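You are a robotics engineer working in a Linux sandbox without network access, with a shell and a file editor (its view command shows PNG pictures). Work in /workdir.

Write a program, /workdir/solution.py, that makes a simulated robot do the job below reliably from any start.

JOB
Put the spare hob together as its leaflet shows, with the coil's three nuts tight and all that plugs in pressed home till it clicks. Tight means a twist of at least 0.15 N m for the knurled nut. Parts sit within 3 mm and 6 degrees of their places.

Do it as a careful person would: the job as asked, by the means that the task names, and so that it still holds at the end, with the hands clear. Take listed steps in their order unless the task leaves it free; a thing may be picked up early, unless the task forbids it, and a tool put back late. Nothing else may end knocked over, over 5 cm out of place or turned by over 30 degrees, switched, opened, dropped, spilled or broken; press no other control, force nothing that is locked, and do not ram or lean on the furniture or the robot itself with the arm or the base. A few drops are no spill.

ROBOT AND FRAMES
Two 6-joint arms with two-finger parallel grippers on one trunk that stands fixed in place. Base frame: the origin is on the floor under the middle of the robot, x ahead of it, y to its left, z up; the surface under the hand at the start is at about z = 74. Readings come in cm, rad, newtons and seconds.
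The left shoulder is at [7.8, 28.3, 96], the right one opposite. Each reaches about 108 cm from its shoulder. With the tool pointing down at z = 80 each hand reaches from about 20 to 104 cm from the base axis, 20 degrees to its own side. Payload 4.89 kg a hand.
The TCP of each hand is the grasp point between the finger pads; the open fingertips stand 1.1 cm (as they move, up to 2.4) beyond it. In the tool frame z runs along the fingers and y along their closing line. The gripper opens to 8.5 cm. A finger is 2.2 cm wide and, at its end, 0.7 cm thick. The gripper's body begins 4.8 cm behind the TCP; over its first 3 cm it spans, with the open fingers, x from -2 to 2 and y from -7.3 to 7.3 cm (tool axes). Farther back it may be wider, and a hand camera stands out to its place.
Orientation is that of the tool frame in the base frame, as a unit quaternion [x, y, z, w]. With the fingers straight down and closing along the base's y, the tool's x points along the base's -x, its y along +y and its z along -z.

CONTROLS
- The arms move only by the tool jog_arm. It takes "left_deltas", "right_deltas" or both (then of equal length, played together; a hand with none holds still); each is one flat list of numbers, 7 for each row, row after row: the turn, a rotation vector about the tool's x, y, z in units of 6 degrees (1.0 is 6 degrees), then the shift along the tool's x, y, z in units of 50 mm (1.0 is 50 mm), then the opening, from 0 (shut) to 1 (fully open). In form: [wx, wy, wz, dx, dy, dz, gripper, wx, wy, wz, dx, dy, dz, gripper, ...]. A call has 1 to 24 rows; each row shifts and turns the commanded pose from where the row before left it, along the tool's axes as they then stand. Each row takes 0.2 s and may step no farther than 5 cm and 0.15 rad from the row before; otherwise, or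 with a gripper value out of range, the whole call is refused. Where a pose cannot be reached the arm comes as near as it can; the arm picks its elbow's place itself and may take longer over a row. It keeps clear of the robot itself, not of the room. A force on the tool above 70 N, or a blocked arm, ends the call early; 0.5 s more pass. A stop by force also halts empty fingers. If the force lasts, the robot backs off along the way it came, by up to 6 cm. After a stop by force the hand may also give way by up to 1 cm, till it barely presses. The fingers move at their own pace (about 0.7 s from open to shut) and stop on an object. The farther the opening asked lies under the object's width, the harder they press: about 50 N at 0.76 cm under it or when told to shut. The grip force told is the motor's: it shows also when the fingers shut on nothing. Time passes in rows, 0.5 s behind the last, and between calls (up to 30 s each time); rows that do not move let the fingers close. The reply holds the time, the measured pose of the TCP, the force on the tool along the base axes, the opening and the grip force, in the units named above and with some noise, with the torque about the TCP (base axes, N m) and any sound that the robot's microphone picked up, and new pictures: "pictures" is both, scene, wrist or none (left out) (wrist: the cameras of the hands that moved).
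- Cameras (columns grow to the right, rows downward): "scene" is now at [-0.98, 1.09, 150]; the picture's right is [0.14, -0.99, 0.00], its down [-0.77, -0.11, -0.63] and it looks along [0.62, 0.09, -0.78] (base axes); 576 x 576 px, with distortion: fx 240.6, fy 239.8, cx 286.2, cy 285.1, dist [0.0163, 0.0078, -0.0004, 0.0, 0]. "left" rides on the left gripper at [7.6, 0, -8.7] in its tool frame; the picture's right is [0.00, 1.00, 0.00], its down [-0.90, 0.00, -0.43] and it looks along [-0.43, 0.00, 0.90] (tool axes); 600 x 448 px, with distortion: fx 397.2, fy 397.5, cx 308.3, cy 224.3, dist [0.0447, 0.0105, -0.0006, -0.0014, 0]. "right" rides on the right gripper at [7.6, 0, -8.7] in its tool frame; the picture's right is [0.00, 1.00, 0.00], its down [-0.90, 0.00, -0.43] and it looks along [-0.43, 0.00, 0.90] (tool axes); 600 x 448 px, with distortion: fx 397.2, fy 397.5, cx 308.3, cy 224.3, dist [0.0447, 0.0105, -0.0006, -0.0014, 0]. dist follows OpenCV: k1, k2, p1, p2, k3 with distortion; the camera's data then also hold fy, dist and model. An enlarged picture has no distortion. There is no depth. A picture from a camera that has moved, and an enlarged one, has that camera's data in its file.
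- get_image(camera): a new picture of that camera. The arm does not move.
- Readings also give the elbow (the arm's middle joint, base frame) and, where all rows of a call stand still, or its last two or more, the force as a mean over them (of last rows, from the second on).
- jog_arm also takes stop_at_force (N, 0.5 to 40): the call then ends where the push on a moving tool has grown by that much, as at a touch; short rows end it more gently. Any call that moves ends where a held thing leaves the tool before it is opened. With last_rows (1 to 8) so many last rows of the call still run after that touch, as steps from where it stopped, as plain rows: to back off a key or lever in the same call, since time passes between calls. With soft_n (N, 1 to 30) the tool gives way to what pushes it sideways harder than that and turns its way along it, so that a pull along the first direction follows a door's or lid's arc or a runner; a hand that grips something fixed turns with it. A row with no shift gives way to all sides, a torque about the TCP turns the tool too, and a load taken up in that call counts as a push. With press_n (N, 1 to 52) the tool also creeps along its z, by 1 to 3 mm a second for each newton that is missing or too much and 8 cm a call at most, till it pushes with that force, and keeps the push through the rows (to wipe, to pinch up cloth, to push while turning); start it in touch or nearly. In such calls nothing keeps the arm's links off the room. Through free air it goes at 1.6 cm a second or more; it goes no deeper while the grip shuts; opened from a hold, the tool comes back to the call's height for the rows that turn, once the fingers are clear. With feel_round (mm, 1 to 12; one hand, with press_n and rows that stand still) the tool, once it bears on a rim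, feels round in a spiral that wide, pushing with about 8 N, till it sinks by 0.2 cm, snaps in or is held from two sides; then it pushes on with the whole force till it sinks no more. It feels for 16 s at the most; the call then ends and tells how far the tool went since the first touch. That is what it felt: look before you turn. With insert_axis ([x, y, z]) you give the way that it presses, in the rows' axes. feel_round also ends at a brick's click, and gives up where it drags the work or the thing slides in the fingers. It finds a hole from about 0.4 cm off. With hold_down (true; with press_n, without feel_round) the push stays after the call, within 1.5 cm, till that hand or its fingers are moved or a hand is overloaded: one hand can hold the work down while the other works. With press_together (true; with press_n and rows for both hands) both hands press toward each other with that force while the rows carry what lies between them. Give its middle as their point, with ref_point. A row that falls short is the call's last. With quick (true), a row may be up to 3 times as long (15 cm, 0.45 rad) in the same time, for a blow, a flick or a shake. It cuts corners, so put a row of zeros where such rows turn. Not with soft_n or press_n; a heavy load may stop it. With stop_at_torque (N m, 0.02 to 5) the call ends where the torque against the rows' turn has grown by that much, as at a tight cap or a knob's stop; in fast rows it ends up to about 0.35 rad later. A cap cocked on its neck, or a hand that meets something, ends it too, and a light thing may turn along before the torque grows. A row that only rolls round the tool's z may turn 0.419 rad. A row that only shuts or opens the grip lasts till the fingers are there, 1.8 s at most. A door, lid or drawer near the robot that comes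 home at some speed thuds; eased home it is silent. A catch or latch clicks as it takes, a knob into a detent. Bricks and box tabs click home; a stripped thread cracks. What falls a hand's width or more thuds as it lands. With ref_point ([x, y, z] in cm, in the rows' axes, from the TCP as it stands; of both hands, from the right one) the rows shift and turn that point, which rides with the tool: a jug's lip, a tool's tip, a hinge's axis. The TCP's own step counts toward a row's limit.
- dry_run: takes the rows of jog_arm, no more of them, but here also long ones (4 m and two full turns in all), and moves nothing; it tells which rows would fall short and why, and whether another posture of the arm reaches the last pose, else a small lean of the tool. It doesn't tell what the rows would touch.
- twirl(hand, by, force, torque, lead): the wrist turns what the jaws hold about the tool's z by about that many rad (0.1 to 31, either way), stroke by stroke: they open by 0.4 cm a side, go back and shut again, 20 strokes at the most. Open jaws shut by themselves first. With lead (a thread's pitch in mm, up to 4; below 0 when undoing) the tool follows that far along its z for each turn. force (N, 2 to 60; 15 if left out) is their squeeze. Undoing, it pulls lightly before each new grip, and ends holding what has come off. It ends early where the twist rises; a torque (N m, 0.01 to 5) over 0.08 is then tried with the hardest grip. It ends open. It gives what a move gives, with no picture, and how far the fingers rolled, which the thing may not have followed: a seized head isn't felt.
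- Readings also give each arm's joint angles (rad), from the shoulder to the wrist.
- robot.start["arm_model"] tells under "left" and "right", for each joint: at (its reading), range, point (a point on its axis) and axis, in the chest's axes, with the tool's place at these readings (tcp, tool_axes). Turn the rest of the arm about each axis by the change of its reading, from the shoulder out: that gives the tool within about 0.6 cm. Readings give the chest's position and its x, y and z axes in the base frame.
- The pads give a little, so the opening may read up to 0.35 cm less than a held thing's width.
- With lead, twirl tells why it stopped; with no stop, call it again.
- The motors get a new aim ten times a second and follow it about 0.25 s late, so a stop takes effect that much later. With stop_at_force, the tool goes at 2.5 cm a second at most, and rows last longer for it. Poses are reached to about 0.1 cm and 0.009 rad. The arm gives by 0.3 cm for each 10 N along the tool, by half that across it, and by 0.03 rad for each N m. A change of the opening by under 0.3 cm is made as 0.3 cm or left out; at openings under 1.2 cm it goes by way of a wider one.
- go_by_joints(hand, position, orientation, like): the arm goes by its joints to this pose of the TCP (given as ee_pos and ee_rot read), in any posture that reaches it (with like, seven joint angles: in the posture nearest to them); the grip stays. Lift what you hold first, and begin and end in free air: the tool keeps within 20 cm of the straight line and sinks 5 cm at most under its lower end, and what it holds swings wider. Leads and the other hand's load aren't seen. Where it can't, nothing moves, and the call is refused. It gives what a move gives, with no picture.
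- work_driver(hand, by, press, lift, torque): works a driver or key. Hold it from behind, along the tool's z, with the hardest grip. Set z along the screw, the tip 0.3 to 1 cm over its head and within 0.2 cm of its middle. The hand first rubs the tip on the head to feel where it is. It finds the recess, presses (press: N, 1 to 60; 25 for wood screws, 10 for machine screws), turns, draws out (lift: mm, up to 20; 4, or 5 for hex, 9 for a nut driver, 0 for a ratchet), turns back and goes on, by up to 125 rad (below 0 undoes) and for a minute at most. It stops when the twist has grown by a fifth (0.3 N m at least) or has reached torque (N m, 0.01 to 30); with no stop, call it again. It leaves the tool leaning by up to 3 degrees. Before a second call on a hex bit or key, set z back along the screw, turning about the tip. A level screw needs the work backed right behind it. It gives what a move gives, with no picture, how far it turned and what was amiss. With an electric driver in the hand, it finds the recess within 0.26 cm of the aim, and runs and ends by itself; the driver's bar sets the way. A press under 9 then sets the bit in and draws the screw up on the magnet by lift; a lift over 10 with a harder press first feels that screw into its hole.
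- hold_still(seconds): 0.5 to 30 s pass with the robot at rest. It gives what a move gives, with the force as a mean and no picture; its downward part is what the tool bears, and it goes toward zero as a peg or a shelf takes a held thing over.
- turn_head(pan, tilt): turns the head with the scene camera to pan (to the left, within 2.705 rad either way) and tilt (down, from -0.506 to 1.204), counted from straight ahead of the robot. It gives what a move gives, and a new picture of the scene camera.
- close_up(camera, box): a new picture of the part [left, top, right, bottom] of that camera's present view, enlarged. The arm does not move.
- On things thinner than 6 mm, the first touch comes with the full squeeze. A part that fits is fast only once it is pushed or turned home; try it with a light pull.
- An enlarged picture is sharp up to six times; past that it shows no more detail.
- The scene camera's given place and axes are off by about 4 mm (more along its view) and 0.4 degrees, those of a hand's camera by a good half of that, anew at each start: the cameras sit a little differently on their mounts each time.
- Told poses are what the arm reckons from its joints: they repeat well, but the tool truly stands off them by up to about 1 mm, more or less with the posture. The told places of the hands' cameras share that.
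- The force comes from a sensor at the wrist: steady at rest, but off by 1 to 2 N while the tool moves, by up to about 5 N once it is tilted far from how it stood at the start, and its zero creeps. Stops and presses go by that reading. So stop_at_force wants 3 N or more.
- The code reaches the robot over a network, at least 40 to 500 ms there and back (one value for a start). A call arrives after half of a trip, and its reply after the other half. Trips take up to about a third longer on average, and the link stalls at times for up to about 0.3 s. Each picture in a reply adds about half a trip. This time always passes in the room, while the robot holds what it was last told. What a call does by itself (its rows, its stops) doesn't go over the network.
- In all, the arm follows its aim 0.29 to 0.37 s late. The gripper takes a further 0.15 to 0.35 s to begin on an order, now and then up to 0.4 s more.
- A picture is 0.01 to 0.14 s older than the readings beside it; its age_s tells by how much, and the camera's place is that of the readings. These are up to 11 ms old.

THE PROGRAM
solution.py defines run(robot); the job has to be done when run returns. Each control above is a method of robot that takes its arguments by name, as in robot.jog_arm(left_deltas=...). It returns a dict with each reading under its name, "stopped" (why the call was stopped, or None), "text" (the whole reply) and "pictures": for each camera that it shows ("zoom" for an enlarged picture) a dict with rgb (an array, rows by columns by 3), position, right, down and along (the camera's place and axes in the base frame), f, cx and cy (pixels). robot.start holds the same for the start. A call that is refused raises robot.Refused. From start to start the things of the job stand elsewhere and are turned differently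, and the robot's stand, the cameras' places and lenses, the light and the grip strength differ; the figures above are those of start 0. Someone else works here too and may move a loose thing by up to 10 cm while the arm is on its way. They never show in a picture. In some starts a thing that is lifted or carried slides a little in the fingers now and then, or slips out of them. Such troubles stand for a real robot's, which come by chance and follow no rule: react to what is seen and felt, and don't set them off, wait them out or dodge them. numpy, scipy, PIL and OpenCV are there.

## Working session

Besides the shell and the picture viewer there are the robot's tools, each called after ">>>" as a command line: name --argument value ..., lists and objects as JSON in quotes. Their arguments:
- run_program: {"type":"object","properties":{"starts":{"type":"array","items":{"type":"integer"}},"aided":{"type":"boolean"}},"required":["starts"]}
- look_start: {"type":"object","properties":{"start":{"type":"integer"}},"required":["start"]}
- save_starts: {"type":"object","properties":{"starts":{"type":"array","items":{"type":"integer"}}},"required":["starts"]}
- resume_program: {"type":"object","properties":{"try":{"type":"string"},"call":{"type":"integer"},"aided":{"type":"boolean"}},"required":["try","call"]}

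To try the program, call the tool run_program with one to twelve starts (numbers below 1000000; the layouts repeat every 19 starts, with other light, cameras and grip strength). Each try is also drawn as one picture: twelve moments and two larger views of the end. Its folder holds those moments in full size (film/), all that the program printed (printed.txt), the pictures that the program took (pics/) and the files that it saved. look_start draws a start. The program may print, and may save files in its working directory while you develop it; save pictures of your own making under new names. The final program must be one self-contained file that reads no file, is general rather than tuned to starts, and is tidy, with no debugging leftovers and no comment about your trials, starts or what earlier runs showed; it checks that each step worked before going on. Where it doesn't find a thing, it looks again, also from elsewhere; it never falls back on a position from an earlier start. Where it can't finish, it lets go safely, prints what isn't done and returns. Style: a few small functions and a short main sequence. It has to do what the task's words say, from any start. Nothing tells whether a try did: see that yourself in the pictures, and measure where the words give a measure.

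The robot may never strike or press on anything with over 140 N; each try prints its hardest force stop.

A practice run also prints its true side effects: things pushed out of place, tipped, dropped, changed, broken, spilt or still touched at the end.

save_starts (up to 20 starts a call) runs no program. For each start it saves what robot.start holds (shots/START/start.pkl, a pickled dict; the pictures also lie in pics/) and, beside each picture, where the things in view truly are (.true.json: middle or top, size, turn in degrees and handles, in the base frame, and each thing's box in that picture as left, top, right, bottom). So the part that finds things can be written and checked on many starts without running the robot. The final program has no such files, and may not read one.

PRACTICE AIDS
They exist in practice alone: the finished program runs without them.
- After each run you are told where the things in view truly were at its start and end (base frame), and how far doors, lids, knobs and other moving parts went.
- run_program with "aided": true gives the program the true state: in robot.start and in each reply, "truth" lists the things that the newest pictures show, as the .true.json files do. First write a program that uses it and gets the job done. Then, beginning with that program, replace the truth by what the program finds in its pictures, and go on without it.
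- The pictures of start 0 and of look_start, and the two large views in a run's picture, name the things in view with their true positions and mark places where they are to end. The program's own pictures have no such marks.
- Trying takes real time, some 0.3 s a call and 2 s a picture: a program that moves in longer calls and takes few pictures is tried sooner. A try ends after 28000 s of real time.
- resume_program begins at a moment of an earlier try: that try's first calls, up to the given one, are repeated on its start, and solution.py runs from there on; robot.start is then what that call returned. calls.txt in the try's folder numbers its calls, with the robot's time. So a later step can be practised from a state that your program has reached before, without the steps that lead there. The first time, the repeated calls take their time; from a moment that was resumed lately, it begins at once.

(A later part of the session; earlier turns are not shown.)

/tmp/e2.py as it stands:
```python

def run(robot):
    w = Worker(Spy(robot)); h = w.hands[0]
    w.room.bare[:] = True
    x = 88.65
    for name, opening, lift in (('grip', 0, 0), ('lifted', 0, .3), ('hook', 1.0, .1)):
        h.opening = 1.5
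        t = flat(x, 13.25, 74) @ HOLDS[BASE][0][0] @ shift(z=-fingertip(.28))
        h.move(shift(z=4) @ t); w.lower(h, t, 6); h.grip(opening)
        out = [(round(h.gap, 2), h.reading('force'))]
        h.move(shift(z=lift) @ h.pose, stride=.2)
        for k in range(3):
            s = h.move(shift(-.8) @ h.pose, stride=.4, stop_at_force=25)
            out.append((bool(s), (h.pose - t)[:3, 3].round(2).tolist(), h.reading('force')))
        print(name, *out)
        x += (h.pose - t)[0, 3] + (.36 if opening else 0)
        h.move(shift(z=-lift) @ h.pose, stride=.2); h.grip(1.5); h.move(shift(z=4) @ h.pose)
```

```bash
cd /workdir && cat src/60_work.py
```

```text
# ---------------------------------------------------------------- moving things

LIFTS = sorted(itertools.product((0, 2, 4, 7, 10, 14, 20), repeat=2), key=lambda pair: sum(pair) + max(pair))
LOOKOUTS = {-1: [(45, -35, 0, 0), (60, -35, 0, 12), (72, -35, 0, 25), (72, -8, 0, 25), (60, -8, 0, 12), (45, -8, 0, 0)],
            1: [(45, 20, 0, 0), (60, 20, 0, 12), (72, 20, 0, 25), (50, 24, 90, 35)]}


def in_hand(kind):
    """The slack of a held thing's pose, in the tool's axes."""
    return np.array([0.15, 0.05, 0.3, 1.5 * (kind in LARGE), 4, kind in LARGE])


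class Worker:
    """Both hands and what they know of the room."""

    def __init__(self, robot):
        self.hands = [Hand(robot, "left", 1), Hand(robot, "right", -1)]
        self.room = Room()
        self.base = self.load = self.first_seen = None

    # ------------------------------------------------------------ getting about

    def free_ways(self, hand, target, margin, inward):
        """The corners of ways on which a hand, and what it holds, keep a margin from everything.

        They begin with a lift, which may lead inward: away from the wall and from the end of the arm's reach.
        """
        points, middle = hand_points(round(hand.opening, 1), 0, margin), flat(58, 10 * hand.sign, 95) @ DOWN
        if self.load:
            points = np.vstack([points, apply(inv(self.load.grip), self.load.thing.kind.shape.skin)])
        heights = self.room.heights([self.load.thing] if self.load else [])
        heights = cv2.dilate(np.float32(heights), disc(3 * margin)) + 0.7
        aside = inward * (middle - hand.pose)[:2, 3] / (norm((middle - hand.pose)[:2, 3]) + 1)
        for via, (first, last) in itertools.product(([], [middle]), LIFTS):
            corners = [shift(*aside * first, first) @ hand.pose, *via, shift(z=last) @ target]
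            poses = (pose for start, end in zip(corners, corners[1:]) for pose in hand.way(start, end, 1.0))
            if posture(hand.sign, corners[0]) and all(clear(heights, hand, pose, points, 0) for pose in poses):
                yield corners[first == 0:] + [target] * (last > 0)

    def travel(self, hand, target):
        """Take a hand to a pose, over whatever is in the way."""
        ways = (self.free_ways(hand, target, *leeway) for leeway in ((0.9, 0), (0.1, 0), (0.1, 0.6), (0.1, 1.5)))
        corners = next(itertools.chain(*ways), None)
        if corners is None:
            raise Trouble(f"there is no free way for the {hand.side} hand")
        stopped = hand.move(*corners, stride=2.5 if self.load else 4.0)
        if stopped or norm(hand.pose[:3, 3] - target[:3, 3]) > 1:
            raise Trouble(f"the {hand.side} hand was held up on its way ({stopped})")

    def park(self, hand):
        if hand.pose[2, 3] < 96:
            self.travel(hand, PARKS[hand.sign])
        elif norm(hand.pose[:3, 3] - PARKS[hand.sign][:3, 3]) > 2:
            hand.move(PARKS[hand.sign])

    def use(self, hand):
        """Get the other hand out of the way."""
        self.park(self.hands[hand is self.hands[0]])

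    def lower(self, hand, target, force):
        """Go straight to a pose, slowly at the end, unless something is in the way. Returns how far short it ended."""
        near = shift(z=0.8) @ target
        if hand.pose[2, 3] < near[2, 3] + 0.3 or not hand.move(near, stride=0.5, stop_at_force=force):
            hand.move(target, stride=0.2, stop_at_force=force)
        return hand.pose[2, 3] - target[2, 3]

    # ------------------------------------------------------------ looking

    def survey(self, offset=0, wanted=None):
        """Look over the table from above, all of it or until a wanted kind has turned up."""
        for hand in self.hands[::-1]:
            self.use(hand)
            self.park(hand)
            hand.opening = WIDE
            along_wall = [(55, None, -90, 0), (78, None, -90, 0)] * (hand.sign > 0)
            for x, y, yaw, slant in LOOKOUTS[hand.sign] + along_wall:
                hand.move(eyeing([x - abs(offset), y + offset if y else self.room.wall - 12, 112], 0, yaw, slant))
                self.room.inspect(hand, bool(wanted))
                if wanted and not self.room.lacks(wanted):
                    return

    def go_round(self, point, kind):
        """Bring a camera to three sides of a point in turn. Gives the hand that carries it each time."""
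        heights, points = self.room.heights(), hand_points(WIDE, 0.2, 1.5)
        for side in (0, 100, -100):
            poses = [(hand, eyeing([*point[:2], self.room.level + 1], 26 + 0.7 * kind.shape.radius, yaw, slant))
                     for yaw in (side, side / 2 + 15) for slant in (20, 10, 35, 45) for hand in self.hands]
            hand, pose = next((entry for entry in poses if clear(heights, *entry, points)), (None, None))
            if hand:
                self.use(hand)
                hand.opening = WIDE
                self.travel(hand, pose)
                yield hand

    def look_round(self, kind, point):
        """Look for a thing that has been moved on the table."""
        for hand in self.go_round(point, kind):
            self.room.inspect(hand)
            if not self.room.lacks(kind):
                return

    def look_at_base(self, hand, *close):
        """A picture and enlarged parts of it, with the camera's place set right by how the base is seen."""
        views = [hand.look(), *map(hand.look, close)]
        pose, score = fit(views[:1], self.room.hob().shape, self.base.pose, np.array([1, 1, 0.3, 0.4, 0.4, 3]))
        for view in views * (score > 0.5):
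            view.pose = self.base.pose @ inv(pose) @ view.pose
        return views

    def look_among(self, kind, point, reach):
        """Take a dropped thing in if it is seen near a point, borne by the base or by other things."""
        corners = np.r_[point[:2], self.room.level + 3] + CUBE * np.r_[[reach + kind.shape.radius] * 2, 1.5]
        pairs = [self.look_at_base(hand, corners) for hand in self.go_round(point, kind)]
        for view in itertools.chain(*pairs):
            view.screens += self.room.screens(point)
        log("HUNT", kind.name, point, reach)
        things = self.room.spot([close for _, close in pairs], kind, point, reach) if len(pairs) > 1 else []
        tinted = [(wide, colour_masks(wide)[1]) for wide, _ in pairs]
        for thing in things:
            thing.score = sorted(copy.copy(thing).weigh(*seen).score for seen in tinted)[len(tinted) // 2]
        thing = max(things, key=lambda thing: thing.score, default=Thing(kind, shift(*point), 0))
        log("best", thing.score, thing.middle, thing.pose[2, 2])
        log([shot("hunt", view, thing) for view in itertools.chain(*pairs)] and "")
        if thing.score > 0.55:
            self.room.things = [other for other in self.room.things if other.kind is not kind or other.score > SURE]
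            self.room.things.append(Thing(kind, thing.pose, 0.9))

    def hunt(self, kind, carried):
        """Look for a dropped thing: round where it fell, where something new shows on the base, then everywhere."""
        point, room = apply(carried, kind.shape.middle), self.room
        self.look_round(kind, point)
        if room.lacks(kind) and kind not in LARGE and norm((point - self.base.middle)[:2]) < 22 + kind.shape.radius:
            views = [self.look_at_base(hand)[0] for hand in self.go_round(self.base.middle, BASE)]
            log([shot("novel", view, Thing(kind, carried)) for view in views] and "")
            for place in room.novelties(views, self.base) if views else ():
                if room.lacks(kind):
                    self.look_among(kind, place, 1 + kind.shape.radius / 2)
        if room.lacks(kind, LIKELY) and kind not in LARGE:
            self.survey(0, kind)
        if room.lacks(kind, SURE if kind in LARGE else LIKELY):
            self.look_among(kind, point, 12 if kind is COVER else 6)

    def look_again(self, thing):
        """Forget a thing and look for it anew, first where it was thought to be."""
        kind, room = thing.kind, self.room
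        on_base = kind is not BASE and self.base.covers(thing.middle)
        room.things.remove(thing)
        room.missed.append(thing)
        if on_base:
            room.dropped.setdefault(kind, thing.pose)
            self.look_among(kind, thing.middle, 1.0)
        else:
            self.look_round(kind, thing.middle)
        if kind is not BASE and room.lacks(kind, LIKELY):
            self.hunt(kind, room.dropped.setdefault(kind, thing.pose))

    def find(self, kind):
        """The best known loose thing of a kind. Failing one, the table is searched twice, then where it fell."""
        kind, room = CRADLE if kind is FUSE and not self.room.counts[FUSE] else kind, self.room
        for offset in (6, -6, 0, None):
            least = LIKELY if offset or kind is NUT else 0.62
            found = [thing for thing in room.things
                     if thing.kind is kind and thing.seat is None and thing.score > least]
            if found:
                return max(found, key=lambda thing: thing.score)
            if offset:
                self.survey(offset, kind)
            elif offset == 0 and kind in room.dropped:
                room.missed = []
                self.hunt(kind, room.dropped[kind])
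        raise Trouble(f"the {kind.name} is nowhere to be seen")

    def strays(self):
        """The loose things that lie on the base."""
        return [thing for thing in self.room.things
                if thing.seat is None and thing is not self.base and self.base.covers(thing.middle)]

    def close_look(self, hand, thing, margin=0.0):
        """An enlarged picture of a thing, with its neighbours noted as what may hide it."""
        points = np.vstack(thing.hulls())
        view = hand.look(np.vstack([points + margin * corner for corner in CUBE]))
        view.screens += self.room.screens(thing.middle, [thing])
        return view

    def sight(self, hand, thing):
        """Look again at a thing under the hand. Returns whether it lies as it was thought to."""
        view, kind = self.close_look(hand, thing, 0.5), thing.kind
        turned = [nudged(thing.pose, np.r_[np.zeros(5), yaw]) for yaw in range(-12, 13, 4)]
        coarse, _ = search([view], kind.shape, turned, 1.2)[0]
        pose, score = max((fit([view], kind.shape, start) for start in (thing.pose, coarse)), key=score_of)
        log("sight", kind.name, score, (pose - thing.pose)[:2, 3], wrapped(yaw_of(pose) - yaw_of(thing.pose)))
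        shot("sight", view, Thing(kind, pose))
        if kind in self.room.dropped and kind not in LARGE:
            level = self.room.level + BOARD * (thing in self.strays())
            other, rival = locate([view], kind, [shift(z=level) @ rest for rest in kind.rests()], thing.middle, 1.0)
            log("rival", rival, other[2, 2], pose[2, 2])
            if rival > max(score + 0.06, 0.55) and not (kind in TWO_FACED and abs(other[2, :3] @ pose[2, :3]) > 0.99):
                thing.pose = other
                return False
        if score < (0.48 if kind is COVER else 0.55):
            raise Trouble(f"the {kind.name} is not where it was")
        flipped = kind in TWO_FACED and wrong_way_up(view, kind, pose)
        thing.score = max(thing.score, score)
        thing.pose = pose @ shift(*2 * kind.shape.middle) @ turn(X * 180) if flipped else pose
        return not flipped

    def sight_grip(self, move):
        """Note how a thing sits between the fingers while it still rests where it was, and how that looks."""
        hand, thing = move.hand, move.thing
        view = self.close_look(hand, thing, 0.5)
        pose, score = fit([view], thing.kind.shape, thing.pose, ON_TABLE * [1, 1, 0, 0, 0, thing.kind in LARGE])
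        log("gripped", score, (pose - thing.pose)[:2, 3], wrapped(yaw_of(pose) - yaw_of(thing.pose)))
        shot("gripped", view, Thing(thing.kind, pose))
        thing.pose = pose if score > 0.5 else thing.pose
        self.load = move._replace(grip=inv(thing.pose) @ hand.pose)
        self.first_seen, _ = fit([view.within(hand.pose)], thing.kind.shape, inv(self.load.grip), in_hand(thing.kind))

    def sight_load(self):
        """See whether the held thing has slid or sagged between the fingers, and allow for it."""
        hand, kind, before = self.load.hand, self.load.thing.kind, self.first_seen
        points = apply(hand.pose @ before, kind.shape.skin)
        view = hand.look(np.vstack([points + 0.5 * corner - 0.5 * Z for corner in CUBE])).within(hand.pose)
        slides = [-way * hand.pose[2, :3] for way in (0, 0.3, 0.6, 0.9)]
        fits = [fit([view], kind.shape, shift(*slide) @ before, in_hand(kind)) for slide in slides]
        seen, score = fits[np.argmax([score for _, score in fits] - 0.1 * norm(slides, axis=1))]
        change = norm(apply(seen, kind.shape.skin) - apply(before, kind.shape.skin), axis=1).max()
        log("held", score, change, (seen - before)[:3, 3], turn_of(seen @ inv(before)))
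        shot("held", view, Thing(kind, seen))
        if score < 0.45:
            raise Trouble(f"the {kind.name} has twisted in the fingers")
        if change > 0.24:
            self.load, self.first_seen = self.load._replace(grip=self.load.grip @ before @ inv(seen)), seen

    def sight_base(self, hand, seat):
        """Find the base, with all that is on it, so that a seat on it is placed as this hand sees it from here."""
        view, base, hob = hand.look(), self.base, self.room.hob()
        if self.load:
            view.screens += [(hand.pose @ inv(self.load.grip), self.load.thing.kind.shape.solids)]
        slack = np.array([1, 1, 0.15, 0.4, 0.4, 5])
        pose, score = fit([view], hob.shape, base.pose, slack)
        if score < 0.55:
            moved, _ = locate([view], hob, [shift(z=self.room.level)], base.middle, 12)
            pose, score = max((pose, score), fit([view], hob.shape, moved, slack), key=score_of)
        log("base", score, (pose - base.pose)[:3, 3], turn_of(pose @ inv(base.pose)))
        shot("base", view, Thing(hob, pose))
        if score < 0.45:
            raise Astray("the base is not where it was")
        spot = view.ground(view.project(apply(pose, seat[:3, 3])), self.room.level + seat[2, 3])
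        self.room.place_hob(flat(*spot, yaw_of(pose)) @ shift(*-seat[:3, 3]))

    def find_base(self):
        """Look at the base from three sides, in case it has been shoved. A large part may lie over it."""
        shape, views = self.room.hob().shape, [hand.look() for hand in self.go_round(self.base.middle, BASE)]
        rough = traced(views, shape, self.base.pose)
        for view in views:
            view.screens += [(thing.pose, thing.kind.shape.solids) for thing in self.room.things
                             if thing.seat is None and thing.kind in LARGE]
        pose, score = max(fit(views, shape, self.base.pose), fit(views, shape, rough, reaches=FROM_AFAR), key=score_of)
        log("found base", score, (pose - self.base.pose)[:2, 3], yaw_of(pose))
        if score > 0.45:
            self.room.place_hob(pose)

    def in_place(self, hand, thing):
        """Whether a part that has just been let go is seen in its seat. One that plugs in may still stand proud."""
        hand.grip(WIDE)
        self.sight_base(hand, thing.seat)
        view = self.close_look(hand, thing)
        heights = (0, 0.3, 0.6) if thing.kind in CLICKING else (0,)
        pose, score = max((fit([view], thing.kind.shape, shift(z=z) @ thing.pose) for z in heights), key=score_of)
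        log("review", score, (pose - thing.pose)[:2, 3], wrapped(yaw_of(pose) - yaw_of(thing.pose)))
        shot("review", view, Thing(thing.kind, pose))
        return score > 0.55 and norm((pose - thing.pose)[:2, 3]) < 0.3

    # ------------------------------------------------------------ handling

    def check_grip(self, move):
        if not -0.4 < move.hand.gap - move.width < 0.12:
            raise Slip(f"the hand does not hold the {move.thing.kind.name}")

    def take(self, move):
        hand, thing = move.hand, move.thing
        hand.settle(shift(z=3) @ thing.pose @ move.grip)
        short = self.lower(hand, thing.pose @ move.grip, 6)
        if short > 0.25:
            raise Trouble(f"the fingers met something at the {thing.kind.name}")
        if move.play:
            hand.grip(move.width - (0.25 if move.width < 1 else 0.8))
            log("grip", short, hand.gap, move.width, hand.reading("gripper_force"))
            self.check_grip(move)

    def let_go(self, move):
        move.hand.grip(move.width + 2 * max(move.play, 0.25))
        move.hand.move(shift(z=4) @ move.hand.pose, stride=1.5)
        self.load = None

    def drag(self, move):
        """Slide a thing over the table, with the side that is gripped just clear of it."""
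        hand, thing, up = move.hand, move.thing, shift(z=0.3 * (move.play > 0))
        hand.move(up @ hand.pose)
        poses = [up @ pose @ move.grip for pose in dragged_through(thing.pose, move.target, 0.3)]
        stopped = hand.jog(poses, stop_at_force=25)
        hand.move(inv(up) @ hand.pose)
        reached = hand.pose @ inv(move.grip)
        thing.pose = flat(*reached[:2, 3], self.room.level, yaw_of(reached))
        if stopped:
            raise Trouble(f"the {thing.kind.name} met something")
        self.let_go(move)

    def carry(self, target):
        """Bring the load to just over a pose. Returns how high over it the load is clear of everything."""
        hand, thing = self.load.hand, self.load.thing
        under = apply(target, thing.kind.shape.skin)
        heights = cv2.dilate(np.float32(self.room.heights([thing])), disc(2))
        rise = (heights[cells_of(under)] - under[:, 2]).max(initial=0)
        self.travel(hand, shift(z=rise + 1.2) @ target @ self.load.grip)
        self.check_grip(self.load)
        return rise

    def put_down(self, target):
        self.carry(target)
        move = self.load
        self.lower(move.hand, shift(z=-0.4) @ target @ move.grip, 4)
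        fall = move.thing.kind.bottom(target) - self.room.level
        move.thing.pose = shift(z=-fall * (fall < 0.8)) @ target
        self.let_go(move)

    def put_back(self):
        """Put the load where it came from, or on a free spot if that was on the base."""
        hand, thing, grip, width = self.load[:4]
        planner = Planner(self.room, self.hands, thing)
        spots = [pose for rest in thing.kind.rests() if thing in self.strays() for pose in planner.spots(rest)
                 if (pose @ grip)[2, 2] < -0.47 and planner.fits(hand, pose @ grip, width, LEEWAYS[2])]
        self.put_down([*spots, thing.pose][0])

    def push(self, hand, force):
        """Push down with a force, and ease off again. A hard push starts from the arm's own springing."""
        way = hand.give()
        if force > 40:
            hand.move(shift(*12 * way) @ hand.pose, stride=0.2)
        if not hand.move(shift(*(16 + 1.2 * force) * way) @ hand.pose, stride=0.2, stop_at_force=min(force, 38)):
            hand.move(shift(*-(16 + 1.2 * force + 12 * (force > 40)) * way) @ hand.pose, stride=0.5)

    def press_home(self, hand, most=50):
        """Push harder and harder until something clicks. Returns whether it did."""
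        for force in (12, 24, 38, 50):
            if force <= most and not hand.clicked:
                self.push(hand, force)
                log("pushed", force, hand.pose[2, 3], hand.clicked)
        return hand.clicked

    def rub(self, hand):
        """Bear down on the load and move it round a small circle, so that it slips off any ledge."""
        start = hand.pose
        borne = shift(*10 * hand.give()) @ start
        hand.move(borne, *(shift(*point) @ borne for point in circle(0, 0, 0, 0.4)[:, :3]), borne, start, stride=0.3)

    def bear_down(self, hand, kind, tool, most):
        """Lower the load and push it, with so much force at most. Returns whether the hand has reached its pose."""
        short = self.lower(hand, tool, 5)
        log("lowered", short, hand.reading("force"), bool(hand.reply["stopped"]))
        if kind is COIL and short < 0.8:
            self.rub(hand)
            self.lower(hand, tool, 5)
        if kind in CLICKING and short < 1:
            self.press_home(hand, most)
        else:
            self.push(hand, 5 if kind is NUT else 9)
        log("depth", (hand.pose - tool)[:3, 3], hand.reading("torque"))
        return hand.pose[2, 3] < tool[2, 3] + 0.28

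    def thread(self, hand, kind, tool):
        """Lower the load onto its pegs or pins, feeling round for them if need be. Returns whether they went in."""
        if self.bear_down(hand, kind, tool, 38) and kind not in CLICKING or hand.clicked:
            return True
        if kind is FUSE:
            return hand.pose[2, 3] < tool[2, 3] + 0.5
        hand.jog([hand.pose] * 2, press_n=8, feel_round=3, insert_axis=(-hand.pose[2, :3]).tolist())
        log("felt", (hand.pose - tool)[:3, 3])
        return self.bear_down(hand, kind, shift(*(hand.pose - tool)[:2, 3]) @ tool, 50) or hand.clicked

    def press_on(self, thing):
        """Press a part home with the shut fingertips."""
        hand = self.hands[0]
        tools = (thing.pose @ tips @ shift(z=-fingertip(0)) for tips, _, _ in holds(CLICKING[thing.kind], 0, ACROSS))
        tool = min(tools, key=lambda pose: abs(wrapped(yaw_of(pose) + 30)))
        self.use(hand)
        hand.grip(0)
        self.travel(hand, shift(z=4) @ tool)
        self.sight_base(hand, thing.seat)
        tool = shift(*(apply(thing.pose, CLICKING[thing.kind]) - tool[:3, 3])[:2]) @ tool
        hand.settle(shift(z=1.5) @ tool)
        self.lower(hand, tool, 5)
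        hand.clicked = False
        clicked = self.press_home(hand)
        hand.move(shift(z=5) @ tool, stride=1.5)
        return clicked

    def tighten(self, hand, tool):
        """Run a nut down its post. Returns whether it is tight."""
        for height in (0.3, 0.1, 0.1, 0.1, 0.1, 0.1):
            stopped = hand.order("twirl", hand=hand.side, by=16, lead=1.0, torque=0.25)
            log("twirl", hand.pose[2, 3] - tool[2, 3], hand.reading("force"), hand.gap)
            if stopped and height > 0.1 and hand.pose[2, 3] > tool[2, 3] + 0.33:
                self.let_go(self.load)
                raise Stuck("a nut binds before it is down")
            if stopped:
                return "twist" in stopped
            hand.opening = hand.gap
            hand.move(shift(z=tool[2, 3] + height - hand.pose[2, 3]) @ hand.pose, stride=0.2, stop_at_force=5)
        return False

    def set_on(self, seat):
        """Bring the load over its seat and lower it onto what holds it. Returns the tool pose in which it is home."""
        hand, kind = self.load.hand, self.load.thing.kind
        lookout = shift(-13 * (kind is COVER)) @ seat
        hand.clicked = False
        for _ in range(4):
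            rise = self.carry(self.base.pose @ lookout)
            self.sight_load()
            self.sight_base(hand, seat)
            tool = self.base.pose @ seat @ self.load.grip
            if norm((hand.pose - self.base.pose @ lookout @ self.load.grip)[:2, 3]) < 1.5:
                if kind is COVER:
                    hand.move(shift(z=rise + 1.2) @ tool, stride=2.0)
                    self.lower(hand, shift(z=2.4) @ tool, 5)
                hand.settle(shift(z=2.3 if kind is COVER else rise + 0.5) @ tool)
                log("aim", (hand.pose - tool)[:2, 3], turn_of(hand.pose @ inv(tool)))
                if self.thread(hand, kind, shift(z=0.6 * (kind is NUT)) @ tool):
                    return tool
                hand.move(shift(z=rise + 1.2) @ tool, stride=1.0)
        raise Trouble(f"the {kind.name} does not go on")

    def seat(self, target):
        """Put the load on the base, make it fast and check that it is."""
        move, seat = self.load, inv(self.base.pose) @ target
        hand, thing, tool = move.hand, move.thing, self.set_on(seat)
        fast = self.tighten(hand, tool) if thing.kind is NUT else hand.clicked
        log("seated", fast, hand.pose[2, 3] - tool[2, 3])
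        thing.pose = self.base.pose @ seat
        thing.settle(seat)
        self.let_go(move)
        if not fast and (thing.kind is NUT or not self.in_place(hand, thing)
                         or thing.kind in CLICKING and not self.press_on(thing)):
            raise Trouble(f"the {thing.kind.name} does not sit right")

    def perform(self, move):
        """Make one move. Returns whether it was made: it is not when a closer look calls for another plan."""
        hand, thing = move.hand, move.thing
        log("MOVE", hand.side, thing.kind.name, move.use, move.play, thing.middle, move.target[:2, 3])
        self.use(hand)
        hand.opening = min(move.width + 2 * move.play, WIDE)
        self.travel(hand, hover(thing.pose @ move.grip))
        if not self.sight(hand, thing):
            return False
        self.take(move)
        if move.use == DRAG:
            self.drag(move)
            return True
        if thing.kind is CRADLE:
            self.room.things.append(Thing(CRADLE, thing.pose))
            thing.kind, self.room.counts[FUSE] = FUSE, 1
        self.sight_grip(move)
        hand.move(shift(z=1.5) @ hand.pose, stride=0.5)
        (self.seat if move.use == SEAT else self.put_down)(move.target)
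        return True

    def recover(self, move, trouble):
        """Put back what is still held, or else look for the thing anew."""
        hand, thing = move.hand, move.thing
        self.room.shunned.append(thing.pose @ move.grip)
        if self.load and not isinstance(trouble, Slip):
            with contextlib.suppress(Slip):
                return self.put_back()
        carried = hand.pose @ inv(self.load.grip) if self.load else None
        self.let_go(move)
        if carried is None:
            return self.look_again(thing)
        self.room.things.remove(thing)
        self.room.dropped[thing.kind] = carried
        return self.hunt(thing.kind, carried)

    def attempt(self, move):
        """Make a move, or else recover from what went wrong in it. Returns whether it was made."""
        try:
            return self.perform(move)
        except Trouble as trouble:
            print(f"Trying again: {trouble}.")
            log("TROUBLE", trouble, move.hand.pose[:3, 3])
            self.recover(move, trouble)
            if move.thing.kind in (COIL, COVER) or isinstance(trouble, Astray):
                self.find_base()
            return False

    def prepare(self):
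        """Find the things, and pull the base within reach."""
        for hand in self.hands:
            hand.calibrate()
        self.survey()
        log("room", [(t.kind.name, *t.middle[:2].round().tolist(), round(float(t.score), 2)) for t in self.room.things])
        for _ in range(8):
            self.base = self.find(BASE)
            if beyond_reach(self.base.pose) < 0.3:
                return self.base.settle(UPRIGHT)
            self.attempt(plan(self.room, self.hands, self.base, nearer(self.base, self.find(COVER)), False))
        raise Trouble("the base would not come within reach")

    def next_move(self, thing, step):
        """The next move for a step's part or for one that has to come off the base. None if there is no way."""
        due = thing.kind is step[0] or thing.kind is CRADLE
        goals = seats(self.base.pose, step) if due else Planner(self.room, self.hands, thing).spots(UPRIGHT)
        try:
            return plan(self.room, self.hands, thing, goals, due)
        except Trouble as trouble:
            print(f"Looking again: {trouble}.")
            log("NO PLAN", trouble, thing.middle, thing.pose[2, :3])
            return None

    def install(self, step):
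        """Do one step of the leaflet. What has fallen on the base is taken off it first."""
        kind, self.room.shunned = step[0], []
        for _ in range(20):
            thing = next(iter(self.strays()), None) or self.find(kind)
            goal = next(filter(thing.sits_in, seats(self.base.pose, step)), None)
            if goal is not None and thing.kind is kind and kind not in (*CLICKING, NUT):
                return thing.settle(inv(self.base.pose) @ goal)
            move = self.next_move(thing, step)
            if not move:
                self.room.shunned = []
                self.look_again(thing)
            elif self.attempt(move):
                if move.use == SEAT:
                    return
                if move.thing is not thing:
                    self.look_round(thing.kind, thing.middle)
        raise Trouble(f"the {kind.name} would not go to its place")

    def retire(self):
        """Put down what is held, where it came from or else where it is, and take both hands away."""
        with contextlib.suppress(Trouble):
            if self.load:
                self.put_back()
        with contextlib.suppress(Trouble):
            if self.load:
                hand = self.load.hand
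                self.lower(hand, shift(z=self.room.level - hand.pose[2, 3]) @ hand.pose, 4)
                self.let_go(self.load)
        self.load = None
        for hand in sorted(self.hands, key=lambda hand: hand.pose[2, 3]):
            try:
                self.park(hand)
            except Trouble:
                hand.move(shift(z=12) @ hand.pose, stop_at_force=15)
```

```bash
cd /workdir && cat src/40_room.py && cat dev/dbg.py dev/e2.py dev/e5.py dev/st.py
```

```text
# ---------------------------------------------------------------- the table and what lies on it

CELL = 0.2
SURE, LIKELY = 0.75, 0.68
CORNER = np.array([0.0, -80.0])
CELLS = np.moveaxis(np.mgrid[:650, :900], 0, -1) * CELL + CORNER


def disc(radius):
    return cv2.getStructuringElement(cv2.MORPH_ELLIPSE, (2 * round(radius) + 1,) * 2)


def cells_of(points):
    i, j = np.round((points[..., :2] - CORNER) / CELL).astype(int).T
    return np.clip(i, 0, len(CELLS) - 1), np.clip(j, 0, len(CELLS[0]) - 1)


def distances(mask):
    """For each cell of a mask, how far (cm) it is from the nearest cell outside it."""
    return CELL * cv2.distanceTransform(np.uint8(mask), cv2.DIST_L2, 5)


def paint(image, points, value):
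    """Fill the outline round some points, given as column and row."""
    cv2.fillConvexPoly(image, cv2.convexHull(np.round(points * 8).astype(np.int32)), value, shift=3)


def colour_masks(view):
    """Where a picture shows the bare table, the tints against it, and where things of each colour are."""
    slope = np.sqrt(sum(part ** 2 for part in np.gradient(view.tones(1.4), axis=(0, 1))).sum(2))
    smooth = cv2.morphologyEx(np.uint8(slope < 0.04), cv2.MORPH_OPEN, np.ones((5, 5)))

    def brightest(mask):
        labels = cv2.connectedComponents(np.uint8(mask), connectivity=4)[1]
        return labels == 1 + np.bincount(labels.ravel(), (view.rgb.min(2) ** 2).ravel(), 2)[1:].argmax()

    logs = np.log((cv2.GaussianBlur(view.rgb, (0, 0), 1.2) + 2) / (np.median(view.rgb[brightest(smooth)], 0) + 2))
    light, warmth = logs.mean(2), logs[..., 0] - logs[..., 2]
    hue = norm(logs - light[..., None], axis=2)
    plain = (smooth > 0) & (hue < 0.11) & (light > -0.6)
    return brightest(plain), np.dstack([light, -np.diff(logs)]), {
        "blue": warmth < -0.5, "warm": warmth > 0.5, "dark": (light < -0.5) & (hue < 0.25), "pale": ~plain}


def patches(view, mask, tints, level):
    """The middle, the width (cm) and the tint of each patch of a mask."""
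    mask = cv2.morphologyEx(np.uint8(mask), cv2.MORPH_OPEN, np.ones((3, 3)))
    for outline in cv2.findContours(mask, cv2.RETR_LIST, cv2.CHAIN_APPROX_SIMPLE)[0]:
        pixel, radius = cv2.minEnclosingCircle(outline)
        if cv2.contourArea(outline, True) < -20:
            middle = view.ground(pixel, level + 0.9)
            inside = cv2.drawContours(np.zeros_like(mask), [outline], 0, 1, cv2.FILLED) & mask
            yield middle, 2 * radius / view.scale(middle), np.median(tints[inside > 0], 0)


def silhouette(view, hulls, margin):
    """Where a picture shows some solids, with a margin (cm) round them."""
    mask = np.zeros(view.rgb.shape[:2], np.uint8)
    for hull in hulls:
        paint(mask, np.clip(view.project(hull), -3000, 3000), 1)
    return cv2.dilate(mask, disc(min(margin * view.scale(hulls[0][0]), 30))) > 0


def locate(views, kind, rests, point, radius):
    """The pose in which a part of this kind, lying near a point in one of these ways, best fits some pictures."""
    shape, best = kind.shape, (shift(*point), 0.0)
    step = max(0.1, shape.radius / 30, radius / 40)
    for rest in rests:
        upright = rest[2, 2] > 0.99
        yaws = np.arange(0, (kind.period if upright else 360) or 1, min(15, 100 * step / shape.radius))
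        centred = shift(*-apply(rest, shape.middle)[:2]) @ rest
        pose, score = search(views, shape, [flat(*point[:2], 0, yaw) @ centred for yaw in yaws], radius, step)[0]
        if shape.radius > 8 and score > 0.25:
            middle = apply(pose, shape.middle)
            yaws = yaw_of(pose) + np.add.outer([0, 90, 120, 180, 240, 270], np.arange(-3, 3.1)).ravel()
            pose, score = search(views, shape, [flat(*middle[:2], 0, yaw) @ centred for yaw in yaws], 2.0, 0.15)[0]
        if score > 0.4:
            best = max(best, fit(views, shape, pose), key=score_of)
    return best


def traced(views, shape, start):
    """The rough pose of a large thing that has been shoved over the table from a known one."""
    found = []
    for x, y in itertools.product((-9, 0, 9), repeat=2):
        pose, _ = search(views, shape, [shift(x, y) @ start @ turn(Z * yaw) for yaw in range(-40, 41, 5)], 5.5, 0.3)[0]
        found += search(views, shape, [pose @ turn(Z * yaw) for yaw in range(-4, 5, 2)], 1.5, 0.15)
    return max(found, key=score_of)[0]


def shows_holes(view, kind, pose, end):
    """Whether a part's end at this height is darker where the holes would be than round them."""
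    (spacing, hole), tones = HOLES[kind], view.tones(max(0.8, 0.025 * view.scale(pose[:3, 3]))).mean(2)
    rings = [[np.median(sample(tones, view.project(apply(pose, circle(side * spacing / 2, 0, end, size)[None, :, :3]))))
              for size in (1.85 * hole, hole / 2)] for side in (-1, 1)]
    log("holes", kind.name, end, np.mean([outer - inner for outer, inner in rings]))
    return np.mean([outer - inner for outer, inner in rings]) > 0.12


def shows_collar(view, pose, end):
    """Whether sharp edges run round the face of a nut's knurled part at this height."""
    tones = view.tones(max(0.8, 0.015 * view.scale(pose[:3, 3]))).mean(2)
    rings = np.arange(0.45, 0.9, 0.04)[:, None, None] * circle(0, 0, 0, 2, np.pi / 120)[:, :3] + end * Z
    spokes = sample(tones, view.project(apply(pose, rings))).reshape(len(rings), -1, 6).mean(2)
    log("collar", end, np.percentile(abs(np.diff(spokes, 2, 0)).max(0), 75) * 10)
    return np.percentile(abs(np.diff(spokes, 2, 0)).max(0), 75) > 0.09


def wrong_way_up(view, kind, pose):
    """Whether a picture shows a part's underside where its top should be, or the reverse."""
    eye, height = apply(inv(pose), view.eye), 2 * kind.shape.middle[2]
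    top = eye[2] > height / 2
    if kind is NUT:
        return abs(eye[2] - 0.9) > 0.55 * norm(eye) and shows_collar(view, pose, 1.33 if top else 0.45) == top
    return abs(eye[2] - height * top) > 0.15 * norm(eye) and shows_holes(view, kind, pose, height * top) == top


def attitudes(kind):
    """How a dropped part may be turned: a large one only leans, a small one may lie in any way."""
    if kind in LARGE:
        leans = itertools.product((-12, 0, 12), (-12, 0, 12), range(0, 360, 6))
        return [turn(X * x + Y * y) @ turn(Z * yaw) for x, y, yaw in leans]
    most = {NUT: 180, SINK: 180, CONTROL: 120, FUSE: 30}.get(kind, 90)
    return [turn(Z * yaw) @ turn(X * tilt) @ turn(Z * roll) for tilt in range(0, most + 1, 15)
            for yaw in np.linspace(0, 360, max(1, round(24 * np.sin(np.radians(tilt)))), endpoint=False)
            for roll in range(0, kind.period or 1, 15)]


def levelled(kind, pose):
    """The same pose of a round part, turned about its axis so that the line across it is level."""
    if kind is FUSE:
        middle = shift(*kind.shape.middle)
        return pose @ middle @ turn(X * -np.degrees(np.arctan2(*pose[2, 1:3]))) @ inv(middle)
    return pose if kind.period else pose @ turn(Z * -np.degrees(np.arctan2(*pose[2, :2])))


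class Thing:
    def __init__(self, kind, pose, score=1.0):
        self.kind, self.pose, self.score = kind, pose, score
        self.seat = None

    @property
    def middle(self):
        return apply(self.pose, self.kind.shape.middle)

    @property
    def credit(self):
        return self.score + 0.05 * np.log(self.kind.shape.radius)

    def settle(self, seat):
        """Count it as part of the hob from now on, with this pose in the base's axes."""
        self.seat, self.score = seat, 1.0

    def hulls(self):
        """Points round each of its solids."""
        return [apply(self.pose, hull) for hull in self.kind.shape.hulls]

    def covers(self, point):
        """Whether its outline, seen from above, takes in a point."""
        outline = cv2.convexHull(np.float32(np.vstack(self.hulls())[:, :2]))
        return cv2.pointPolygonTest(outline, tuple(point[:2]), False) > 0

    def sits_in(self, pose):
        """Whether it lies in a pose, as far as that can be told for such a part."""
        tipped = norm(np.cross(self.pose[:3, 2], pose[:3, 2])) > 0.08 or self.pose[2, 2] < 0
        turned = self.kind.period and abs(wrapped(yaw_of(self.pose) - yaw_of(pose), self.kind.period)) > 4
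        return norm(self.middle - apply(pose, self.kind.shape.middle)) < 0.3 and not tipped and not turned

    def weigh(self, view, tints):
        """Lower its score for what is hidden of it in a picture, and to nothing if the colour there is wrong."""
        share = view.shows(apply(self.pose, self.kind.shape.edges[:, :3])).mean()
        shown = tints[silhouette(view, self.hulls(), 0) & ~np.isnan(tints[..., 0])]
        self.score *= min(1, 0.55 + 0.6 * share) if len(shown) and self.kind.matches(np.median(shown, 0)) else 0
        return self


class Room:
    """The table as far as it has been seen, the wall to its left and the things found on it."""

    def __init__(self):
        self.level, self.wall, self.front = 74.0, 55.0, 30.0
        self.bare = np.zeros(CELLS.shape[:2], bool)
        self.known = self.bare.copy()
        self.things, self.missed, self.shunned, self.dropped = [], [], [], {}
        self.counts = {kind: 1 for kind in SMALL + LARGE} | {CAPACITOR: 2, SPACER: 3, NUT: 3, FUSE: 0}

    def on_table(self, view, mask):
        """A mask of a picture, laid out on the table's cells."""
        points = np.dstack([CELLS, np.full(self.bare.shape, self.level)])
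        pixels = view.project(points)
        inside = ((pixels >= 0) & (pixels <= view.size - 1)).all(2) & (norm(points - view.eye, axis=2) < 70)
        return inside & (sample(np.float32(mask), pixels) > 0.5)

    def note(self, view, bare):
        """Add the bare table that a picture shows."""
        self.bare |= self.on_table(view, bare)
        rows, columns = self.bare.sum(1), np.flatnonzero(self.bare.sum(0) > 25)
        if len(columns):
            self.front = CELLS[np.argmax(rows[6:] - rows[:-6]) + 3, 0, 0]
            runs = np.split(columns, np.flatnonzero(np.diff(columns) > 1) + 1)
            self.wall = CELLS[0, runs[np.argmax([run[0] < 600 and run[-1] for run in runs])][-1], 1] + 0.3

    def near_table(self, point):
        i, j = cells_of(point)
        return self.front + 1 < point[0] and point[1] < self.wall and self.bare[i - 20:i + 20, j - 20:j + 20].any()

    def inspect(self, hand, closely=True):
        """Take a picture from where the hand is, and add the things in it that are not known yet.

        Looking closely, it also finds a thing that touches a known one or lies in its shadow.
        """
        view = hand.look()
        bare, tints, colours = colour_masks(view)
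        hidden = silhouette(view, [apply(hand.pose, hull) for hull in Shape(fingers(hand.gap)).hulls], 0.15)
        tints[hidden] = np.nan
        self.note(view, bare)
        self.things = [thing for thing in self.things if thing.seat is not None or not view.shows(thing.middle[None])[0]
                       or bare[silhouette(view, thing.hulls(), 0)].mean() < 0.7]
        for kind in filter(self.lacks, LARGE):
            point = view.ground(view.size * [0.5, 0.4], self.level + kind.shape.middle[2])
            self.add(Thing(kind, *locate([view], kind, [shift(z=self.level)], point, 20)).weigh(view, tints))
        for thing in self.things if closely else ():
            if thing.score > SURE and view.shows(np.vstack(thing.hulls())).any():
                for colour in colours:
                    colours[colour] &= ~silhouette(view, thing.hulls(), 0.7 if colour == "pale" else 0.25)
        for colour, mask in colours.items():
            for middle, width, tint in patches(view, mask & ~hidden, tints, self.level):
                kinds = [kind for kind in filter(self.lacks, SMALL) if colour in kind.colours
                         and kind.size[0] < width < kind.size[1] and kind.matches(tint, 1.3)]
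                if kinds and self.near_table(middle) and not self.explains(view, middle):
                    self.add(max((thing.weigh(view, tints) for thing in self.guesses(hand, kinds, middle)),
                                 key=lambda thing: thing.credit))
        for thing in filter(lambda thing: thing.score > LIKELY, self.things):
            self.known |= self.on_table(view, silhouette(view, thing.hulls(), 1.0))

    def lacks(self, kind, least=SURE):
        return sum(thing.kind is kind and thing.score > least for thing in self.things) < self.counts[kind]

    def explains(self, view, point):
        column, row = np.clip(view.project(point), 0, view.size - 1).astype(int)
        return any(thing.score > SURE and norm(thing.middle[:2] - point[:2]) < thing.kind.shape.radius + 8
                   and silhouette(view, thing.hulls(), 0.4)[row, column] for thing in self.things)

    def guesses(self, hand, kinds, middle):
        """Enlarge a patch and fit each of these kinds to it."""
        for large in {kind is CONTROL for kind in kinds}:
            group = [kind for kind in kinds if (kind is CONTROL) == large]
            reach = max(kind.shape.radius for kind in group) + 1 + 2 * large
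            view = hand.look(middle + reach * np.vstack([np.eye(3), -np.eye(3)]) * [1, 1, 0.3])
            for kind in group:
                rests = [shift(z=self.level) @ rest for rest in kind.rests(None if kind in self.dropped else kind.laid)]
                yield Thing(kind, *locate([view], kind, rests, middle, 4.5 if large else 1.3))

    def phantom(self, thing):
        """Whether a thing that fits poorly has been sought in this place in vain, and more than once."""
        misses = [other for other in self.missed if other.kind is thing.kind and other.seat is None]
        return thing.score < SURE and sum(norm((other.middle - thing.middle)[:2]) < 1.5 for other in misses) > 1

    def add(self, thing):
        """Take a thing in, unless one that fits better is in its place."""
        if thing.score > 0.6 and not self.phantom(thing):
            rivals = [other for other in self.things if other.covers(thing.middle) or thing.covers(other.middle)
                      or other.kind is thing.kind in LARGE]
            if all(thing.credit > other.credit for other in rivals):
                self.things = [other for other in self.things if other not in rivals] + [thing]

    def screens(self, point, without=()):
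        """The solids that may hide something near a point."""
        return [(thing.pose, thing.kind.shape.solids) for thing in self.things if thing not in without
                and thing.kind not in (BASE, CRADLE) and norm(thing.middle - point) < 18]

    def hob(self):
        """The base with all that has been put on it, as one kind of thing."""
        parts = [thing for thing in self.things if thing.seat is not None]
        parts.sort(key=lambda thing: thing.kind is not BASE)
        return Kind("hob", Group([(thing.seat, thing.kind.shape) for thing in parts]), None, period=360)

    def place_hob(self, pose):
        """Note that the base, with all that has been put on it, is in this pose."""
        for thing in self.things:
            thing.pose = thing.pose if thing.seat is None else pose @ thing.seat

    def novelties(self, views, base):
        """The places on the circuit board where these pictures show something other than it and the known parts."""
        x, y = np.mgrid[-12.4:9.3:0.1, -8.9:9:0.1]
        points, odd = apply(base.pose, np.dstack([x, y, 0 * x + BOARD + 0.05])), 0
        sockets = np.any([(abs(x - u) < length / 2) & (abs(y - v) < width / 2) for u, v, length, width in SOCKETS], 0)
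        for view in views:
            tints = sample(np.float32(colour_masks(view)[1]), view.project(points))
            view.screens += [(thing.pose, thing.kind.shape.solids) for thing in self.things]
            shown = cv2.erode(np.uint8(view.shows(points.reshape(-1, 3)).reshape(x.shape) & ~sockets), disc(2))
            odd = odd + cv2.morphologyEx(shown & (tints[..., 1] > -0.25), cv2.MORPH_OPEN, disc(2))
        odd = cv2.GaussianBlur(np.float32(odd), (0, 0), 7, borderType=cv2.BORDER_CONSTANT)
        peaks = (odd == cv2.dilate(odd, disc(25))) & (odd > 0.35 * len(views))
        log("novel", [(*p[:2].round(1).tolist(), round(float(o), 2)) for p, o in zip(points[peaks], odd[peaks])])
        return points[peaks][np.argsort(-odd[peaks])[:3]]

    def leads(self, views, kind, point, reach):
        """The poses of a dropped part near a point, borne by other things, that these pictures support best."""
        shape, heights, found, leads = kind.rough, np.float32(self.heights()), [], []
        turns = [attitude @ shift(*-shape.middle) for attitude in attitudes(kind)]
        top = min(heights[norm(CELLS - point[:2], axis=2) < reach + shape.radius].max(), self.level + 6)
        step, lifts = 0.5 if kind is COVER else np.clip(shape.radius / 15, 0.12, 0.3), np.arange(-0.9, 1, 0.3)
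        for z in np.arange(self.level + max(1.8, shape.middle[2]), top + shape.middle[2] + 1.2, 2.1):
            found += search(views, shape, [shift(*point[:2], z) @ pose for pose in turns], reach, step, lifts)
        under, beside = cv2.erode(heights, disc(1)), cv2.dilate(heights, disc(3))

        def possible(pose):
            points = apply(pose, shape.skin)
            borne = (points[:, 2] < beside[cells_of(points)] + 0.6).any()
            return borne and (kind is COVER or (points[:, 2] < under[cells_of(points)] - 0.5).mean() < 0.12)

        for pose, _ in sorted(found, key=score_of, reverse=True):
            if sum(norm(apply(other - pose, shape.middle)) < 1 for other in leads) < 12 and possible(pose):
                leads.append(pose)
        reaches = FROM_AFAR if kind in LARGE else REACHES
        return filter(possible, (fit(views, shape, lead, ANY_WAY, reaches)[0] for lead in leads[:30]))

    def spot(self, views, kind, point, reach):
        """The best fits of a part that fell on the base near a point. Lying flat on the board is the likeliest."""
        fits = [fit(views, kind.shape, lead, ANY_WAY, (0.12, 0.07, 0.05))
                for lead in self.leads(views, kind, point, reach)]
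        if kind not in LARGE:
            rests = [shift(z=self.level + BOARD) @ rest for rest in kind.rests()]
            pose, score = locate(views, kind, rests, point, reach)
            fits.append((pose, 1.1 * score))
        log("spotted", [(round(float(s), 2), *apply(p, kind.shape.middle).round(1).tolist(), round(p[2, 2], 1).item()) for p, s in fits[-1:] + sorted(fits, key=score_of, reverse=True)[:6:2]])
        things = [Thing(kind, levelled(kind, pose), score) for pose, score in fits if score > 0.5]
        return [thing for thing in things if not self.phantom(thing)
                and all(norm(other.middle - thing.middle) > 0.9 for other in self.things if other.score > SURE)]

    def heights(self, without=(), gone=()):
        """How high things stand on each cell, without some of them, and without others and what their shadows hide.

        Whatever is not known is taken to be the higher the wider it is.
        """
        shadows = [norm(CELLS - thing.middle[:2], axis=2) < thing.kind.shape.radius + 6 for thing in gone]
        free = cv2.morphologyEx(np.uint8(np.any([self.bare, self.known, *shadows], 0)), cv2.MORPH_CLOSE, disc(4))
        free = cv2.morphologyEx(free, cv2.MORPH_OPEN, disc(7)) | (CELLS[..., 0] < self.front + 2)
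        clutter = (1 - free) * np.minimum(1.5 + 2 * distances(1 - free), 30) + 200 * (CELLS[..., 1] > self.wall)
        tops = np.zeros_like(clutter, np.float32)
        hulls = [hull for thing in self.things if thing not in (*without, *gone) for hull in thing.hulls()]
        for hull in sorted(hulls, key=lambda points: points[:, 2].max()):
            paint(tops, (hull[:, 1::-1] - CORNER[::-1]) / CELL, hull[:, 2].max() - self.level)
        return self.level + np.maximum(tops, clutter)

# ---- debugging helpers
import pickle, os, time as _time
np.set_printoptions(precision=2, suppress=True, linewidth=170)
_n = [0]; TRUTH = []
def log(*words):
    with open('log.txt', 'a') as f: print(*[f'{w:.2f}' if isinstance(w, (float, np.floating)) else w for w in words], file=f)
def shot(name, view, *things):
    _n[0] += 1
    im = (255 * (np.clip(view.rgb[:, :, ::-1], 0, 255) / 255.) ** .75).astype(np.uint8).copy()
    for t in things:
        for u in view.outline(t.kind.shape, t.pose)[1]: cv2.circle(im, tuple((u * 16).astype(int)), 13, (255, 0, 255), -1, cv2.LINE_AA, 4)
    cv2.imwrite(f's{_n[0]:03}_{name}.jpg', im)
    pickle.dump(dict(pose=view.pose, f=view.f, centre=view.centre, png=cv2.imencode('.png', view.rgb.astype(np.uint8))[1], screens=view.screens, things=[(t.kind.name, t.pose) for t in things]), open(f's{_n[0]:03}_{name}.pkl', 'wb'))
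    log(f'  [s{_n[0]:03}]')
KN = {k.name: k for k in SMALL + LARGE + [FUSE]}
def loadroom(s):
    th, bare, known, wall, front = pickle.load(open(f'/workdir/tmp/room{s}.pkl', 'rb'))
    room = Room(); room.bare, room.known, room.wall, room.front = bare, known, wall, front
    room.things = [Thing(CRADLE, p @ shift(z=.88), sc) if n == 'cradle' else Thing(KN[n], p, sc) for n, p, sc in th]
    return room

class Spy:
    """counts calls, logs unusual reply lines"""
    def __init__(s, robot, n=0): s.r, s.n, s.start, s.Refused = robot, n, robot.start, robot.Refused
    def __getattr__(s, name):
        def call(**kw):
            rep = getattr(s.r, name)(**kw); s.n += 1
            if rep.get('truth'): TRUTH.append(rep['truth']); del TRUTH[:-3]
            if name != 'close_up':
                odd = [l for l in rep['text'].split('\n') if l and not l.startswith(('time', 'left_', 'right_', 'chest', 'head pan', 'left joints', 'right joints')) and 'by as much as was asked' not in l and not l.startswith('stops so far')]
                if odd: log(f'   #{s.n}', name, ' / '.join(odd)[:330])
            return rep
        return call
def dump(w, tag):
    r = w.room
    d = dict(n=w.hands[0].robot.n, room={k: v for k, v in r.__dict__.items() if k not in ('things', 'counts', 'spot', 'dropped', 'missed')}, dropped={k.name: p for k, p in r.dropped.items()}, counts={k.name: v for k, v in r.counts.items()},
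             things=[{**t.__dict__, 'kind': t.kind.name} for t in r.things],
             hands=[{k: v for k, v in h.__dict__.items() if k != 'robot'} for h in w.hands])
    for h in d['hands']: h['reply'] = {k: v for k, v in h['reply'].items() if k != 'pictures'}
    import gzip; pickle.dump(d, gzip.open(f'state_{tag}.pkl', 'wb', 1)); log(f'== state {tag} at call {d["n"]}')
def restore(robot, path):
    import gzip; d = pickle.load(gzip.open(path, 'rb'))
    spy = Spy(robot, d['n']); spy.start = dict(robot.start, pictures={h['side']: h['lens'] for h in d['hands']})
    w = Worker(spy); w.room.__dict__.update(d['room']); w.room.counts = {KN[k]: v for k, v in d['counts'].items()}
    w.room.dropped = {KN[k]: np.eye(4) if isinstance(d['dropped'], list) else d['dropped'][k] for k in d.get('dropped', [])}
    for t in d['things']:
        th = Thing(None, None); th.__dict__.update(t); th.kind = KN[t['kind']]; w.room.things.append(th)
    for h, e in zip(w.hands, d['hands']): h.__dict__.update(e)
    w.base = next(t for t in w.room.things if t.kind is BASE); w.base.settle(UPRIGHT)
    return w

# natural runs with logs: the real run(), with state dumps
_run, _install, _hunt = run, Worker.install, Worker.hunt
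def run(robot):
    global _t0; _t0 = _time.time()
    _run(Spy(robot))
def _told_install(w, step):
    dump(w, next(i for i, s in enumerate(STEPS) if s is step)); log('real', round(_time.time() - _t0), 'cpu', round(_time.process_time()))
    try: _install(w, step)
    except Exception as e: log('GAVE UP', e); dump(w, 'end'); raise
def _told_hunt(w, kind, pose):
    c = _time.process_time(); _hunt(w, kind, pose)
    log('HUNTED', round(_time.process_time() - c), [(*t.middle.round(1).tolist(), t.pose[2, :3].round(1).tolist(), round(float(t.score), 2)) for t in w.room.things if t.kind is kind and t.seat is None])
Worker.install, Worker.hunt = _told_install, _told_hunt

def run(robot):
    w = restore(robot, '/workdir/runs/030_start46/state_17.pkl')
    spy = w.hands[0].robot; spy.n = 748
    spy.start = pickle.load(open('/workdir/shots/65/start.pkl', 'rb'))
    w.hands = [Hand(spy, 'left', 1), Hand(spy, 'right', -1)]
    for h in w.hands: h.reply = robot.start
    log('hand', w.hands[0].pose[:3, 3], yaw_of(w.hands[0].pose), 'base', w.base.pose[:2, 3], yaw_of(w.base.pose))
    for h in w.hands: w.park(h); h.calibrate()
    w.room.things = [t for t in w.room.things if t.kind is not COVER]
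    carried = flat(71.6, 26.5, 82, 45); w.room.dropped[COVER] = carried
    try:
        w.hunt(COVER, carried); w.find_base()
        for i in (17, 18): w.install(STEPS[i])
        print('ALL DONE')
    except (Trouble, Stuck, robot.Refused) as e: print('GAVE UP', e); log('GAVE UP', e); dump(w, 'end')
    w.retire()
# offline: loadstate(run, step) -> Worker with a dummy robot
exec(open('/workdir/dev/t_plan.py').read().split("if __name__")[0])
_src=open('/workdir/dev/dbg.py').read()
exec(_src[_src.index('class Spy'):])
class _R:
    start={f'{s}_{k}':v for s in ('left','right') for k,v in (('ee_pos',[0,0,0]),('ee_rot',[0,0,0,1]))}; Refused=Exception
def loadstate(run,step): return restore(_R(),glob.glob(f'/workdir/runs/{run}*/state_{step}.pkl')[0])
def told(m): return f"{m.hand.side[0].upper()}{['D','>','='][m.use]}{m.thing.kind.name[:5]} play{m.play} ({m.target[0,3]:.0f},{m.target[1,3]:.0f},up{m.target[2,2]:.0f}) tilt {tilt_of(m.thing.pose@m.grip):.0f}/{tilt_of(m.target@m.grip):.0f}"
```

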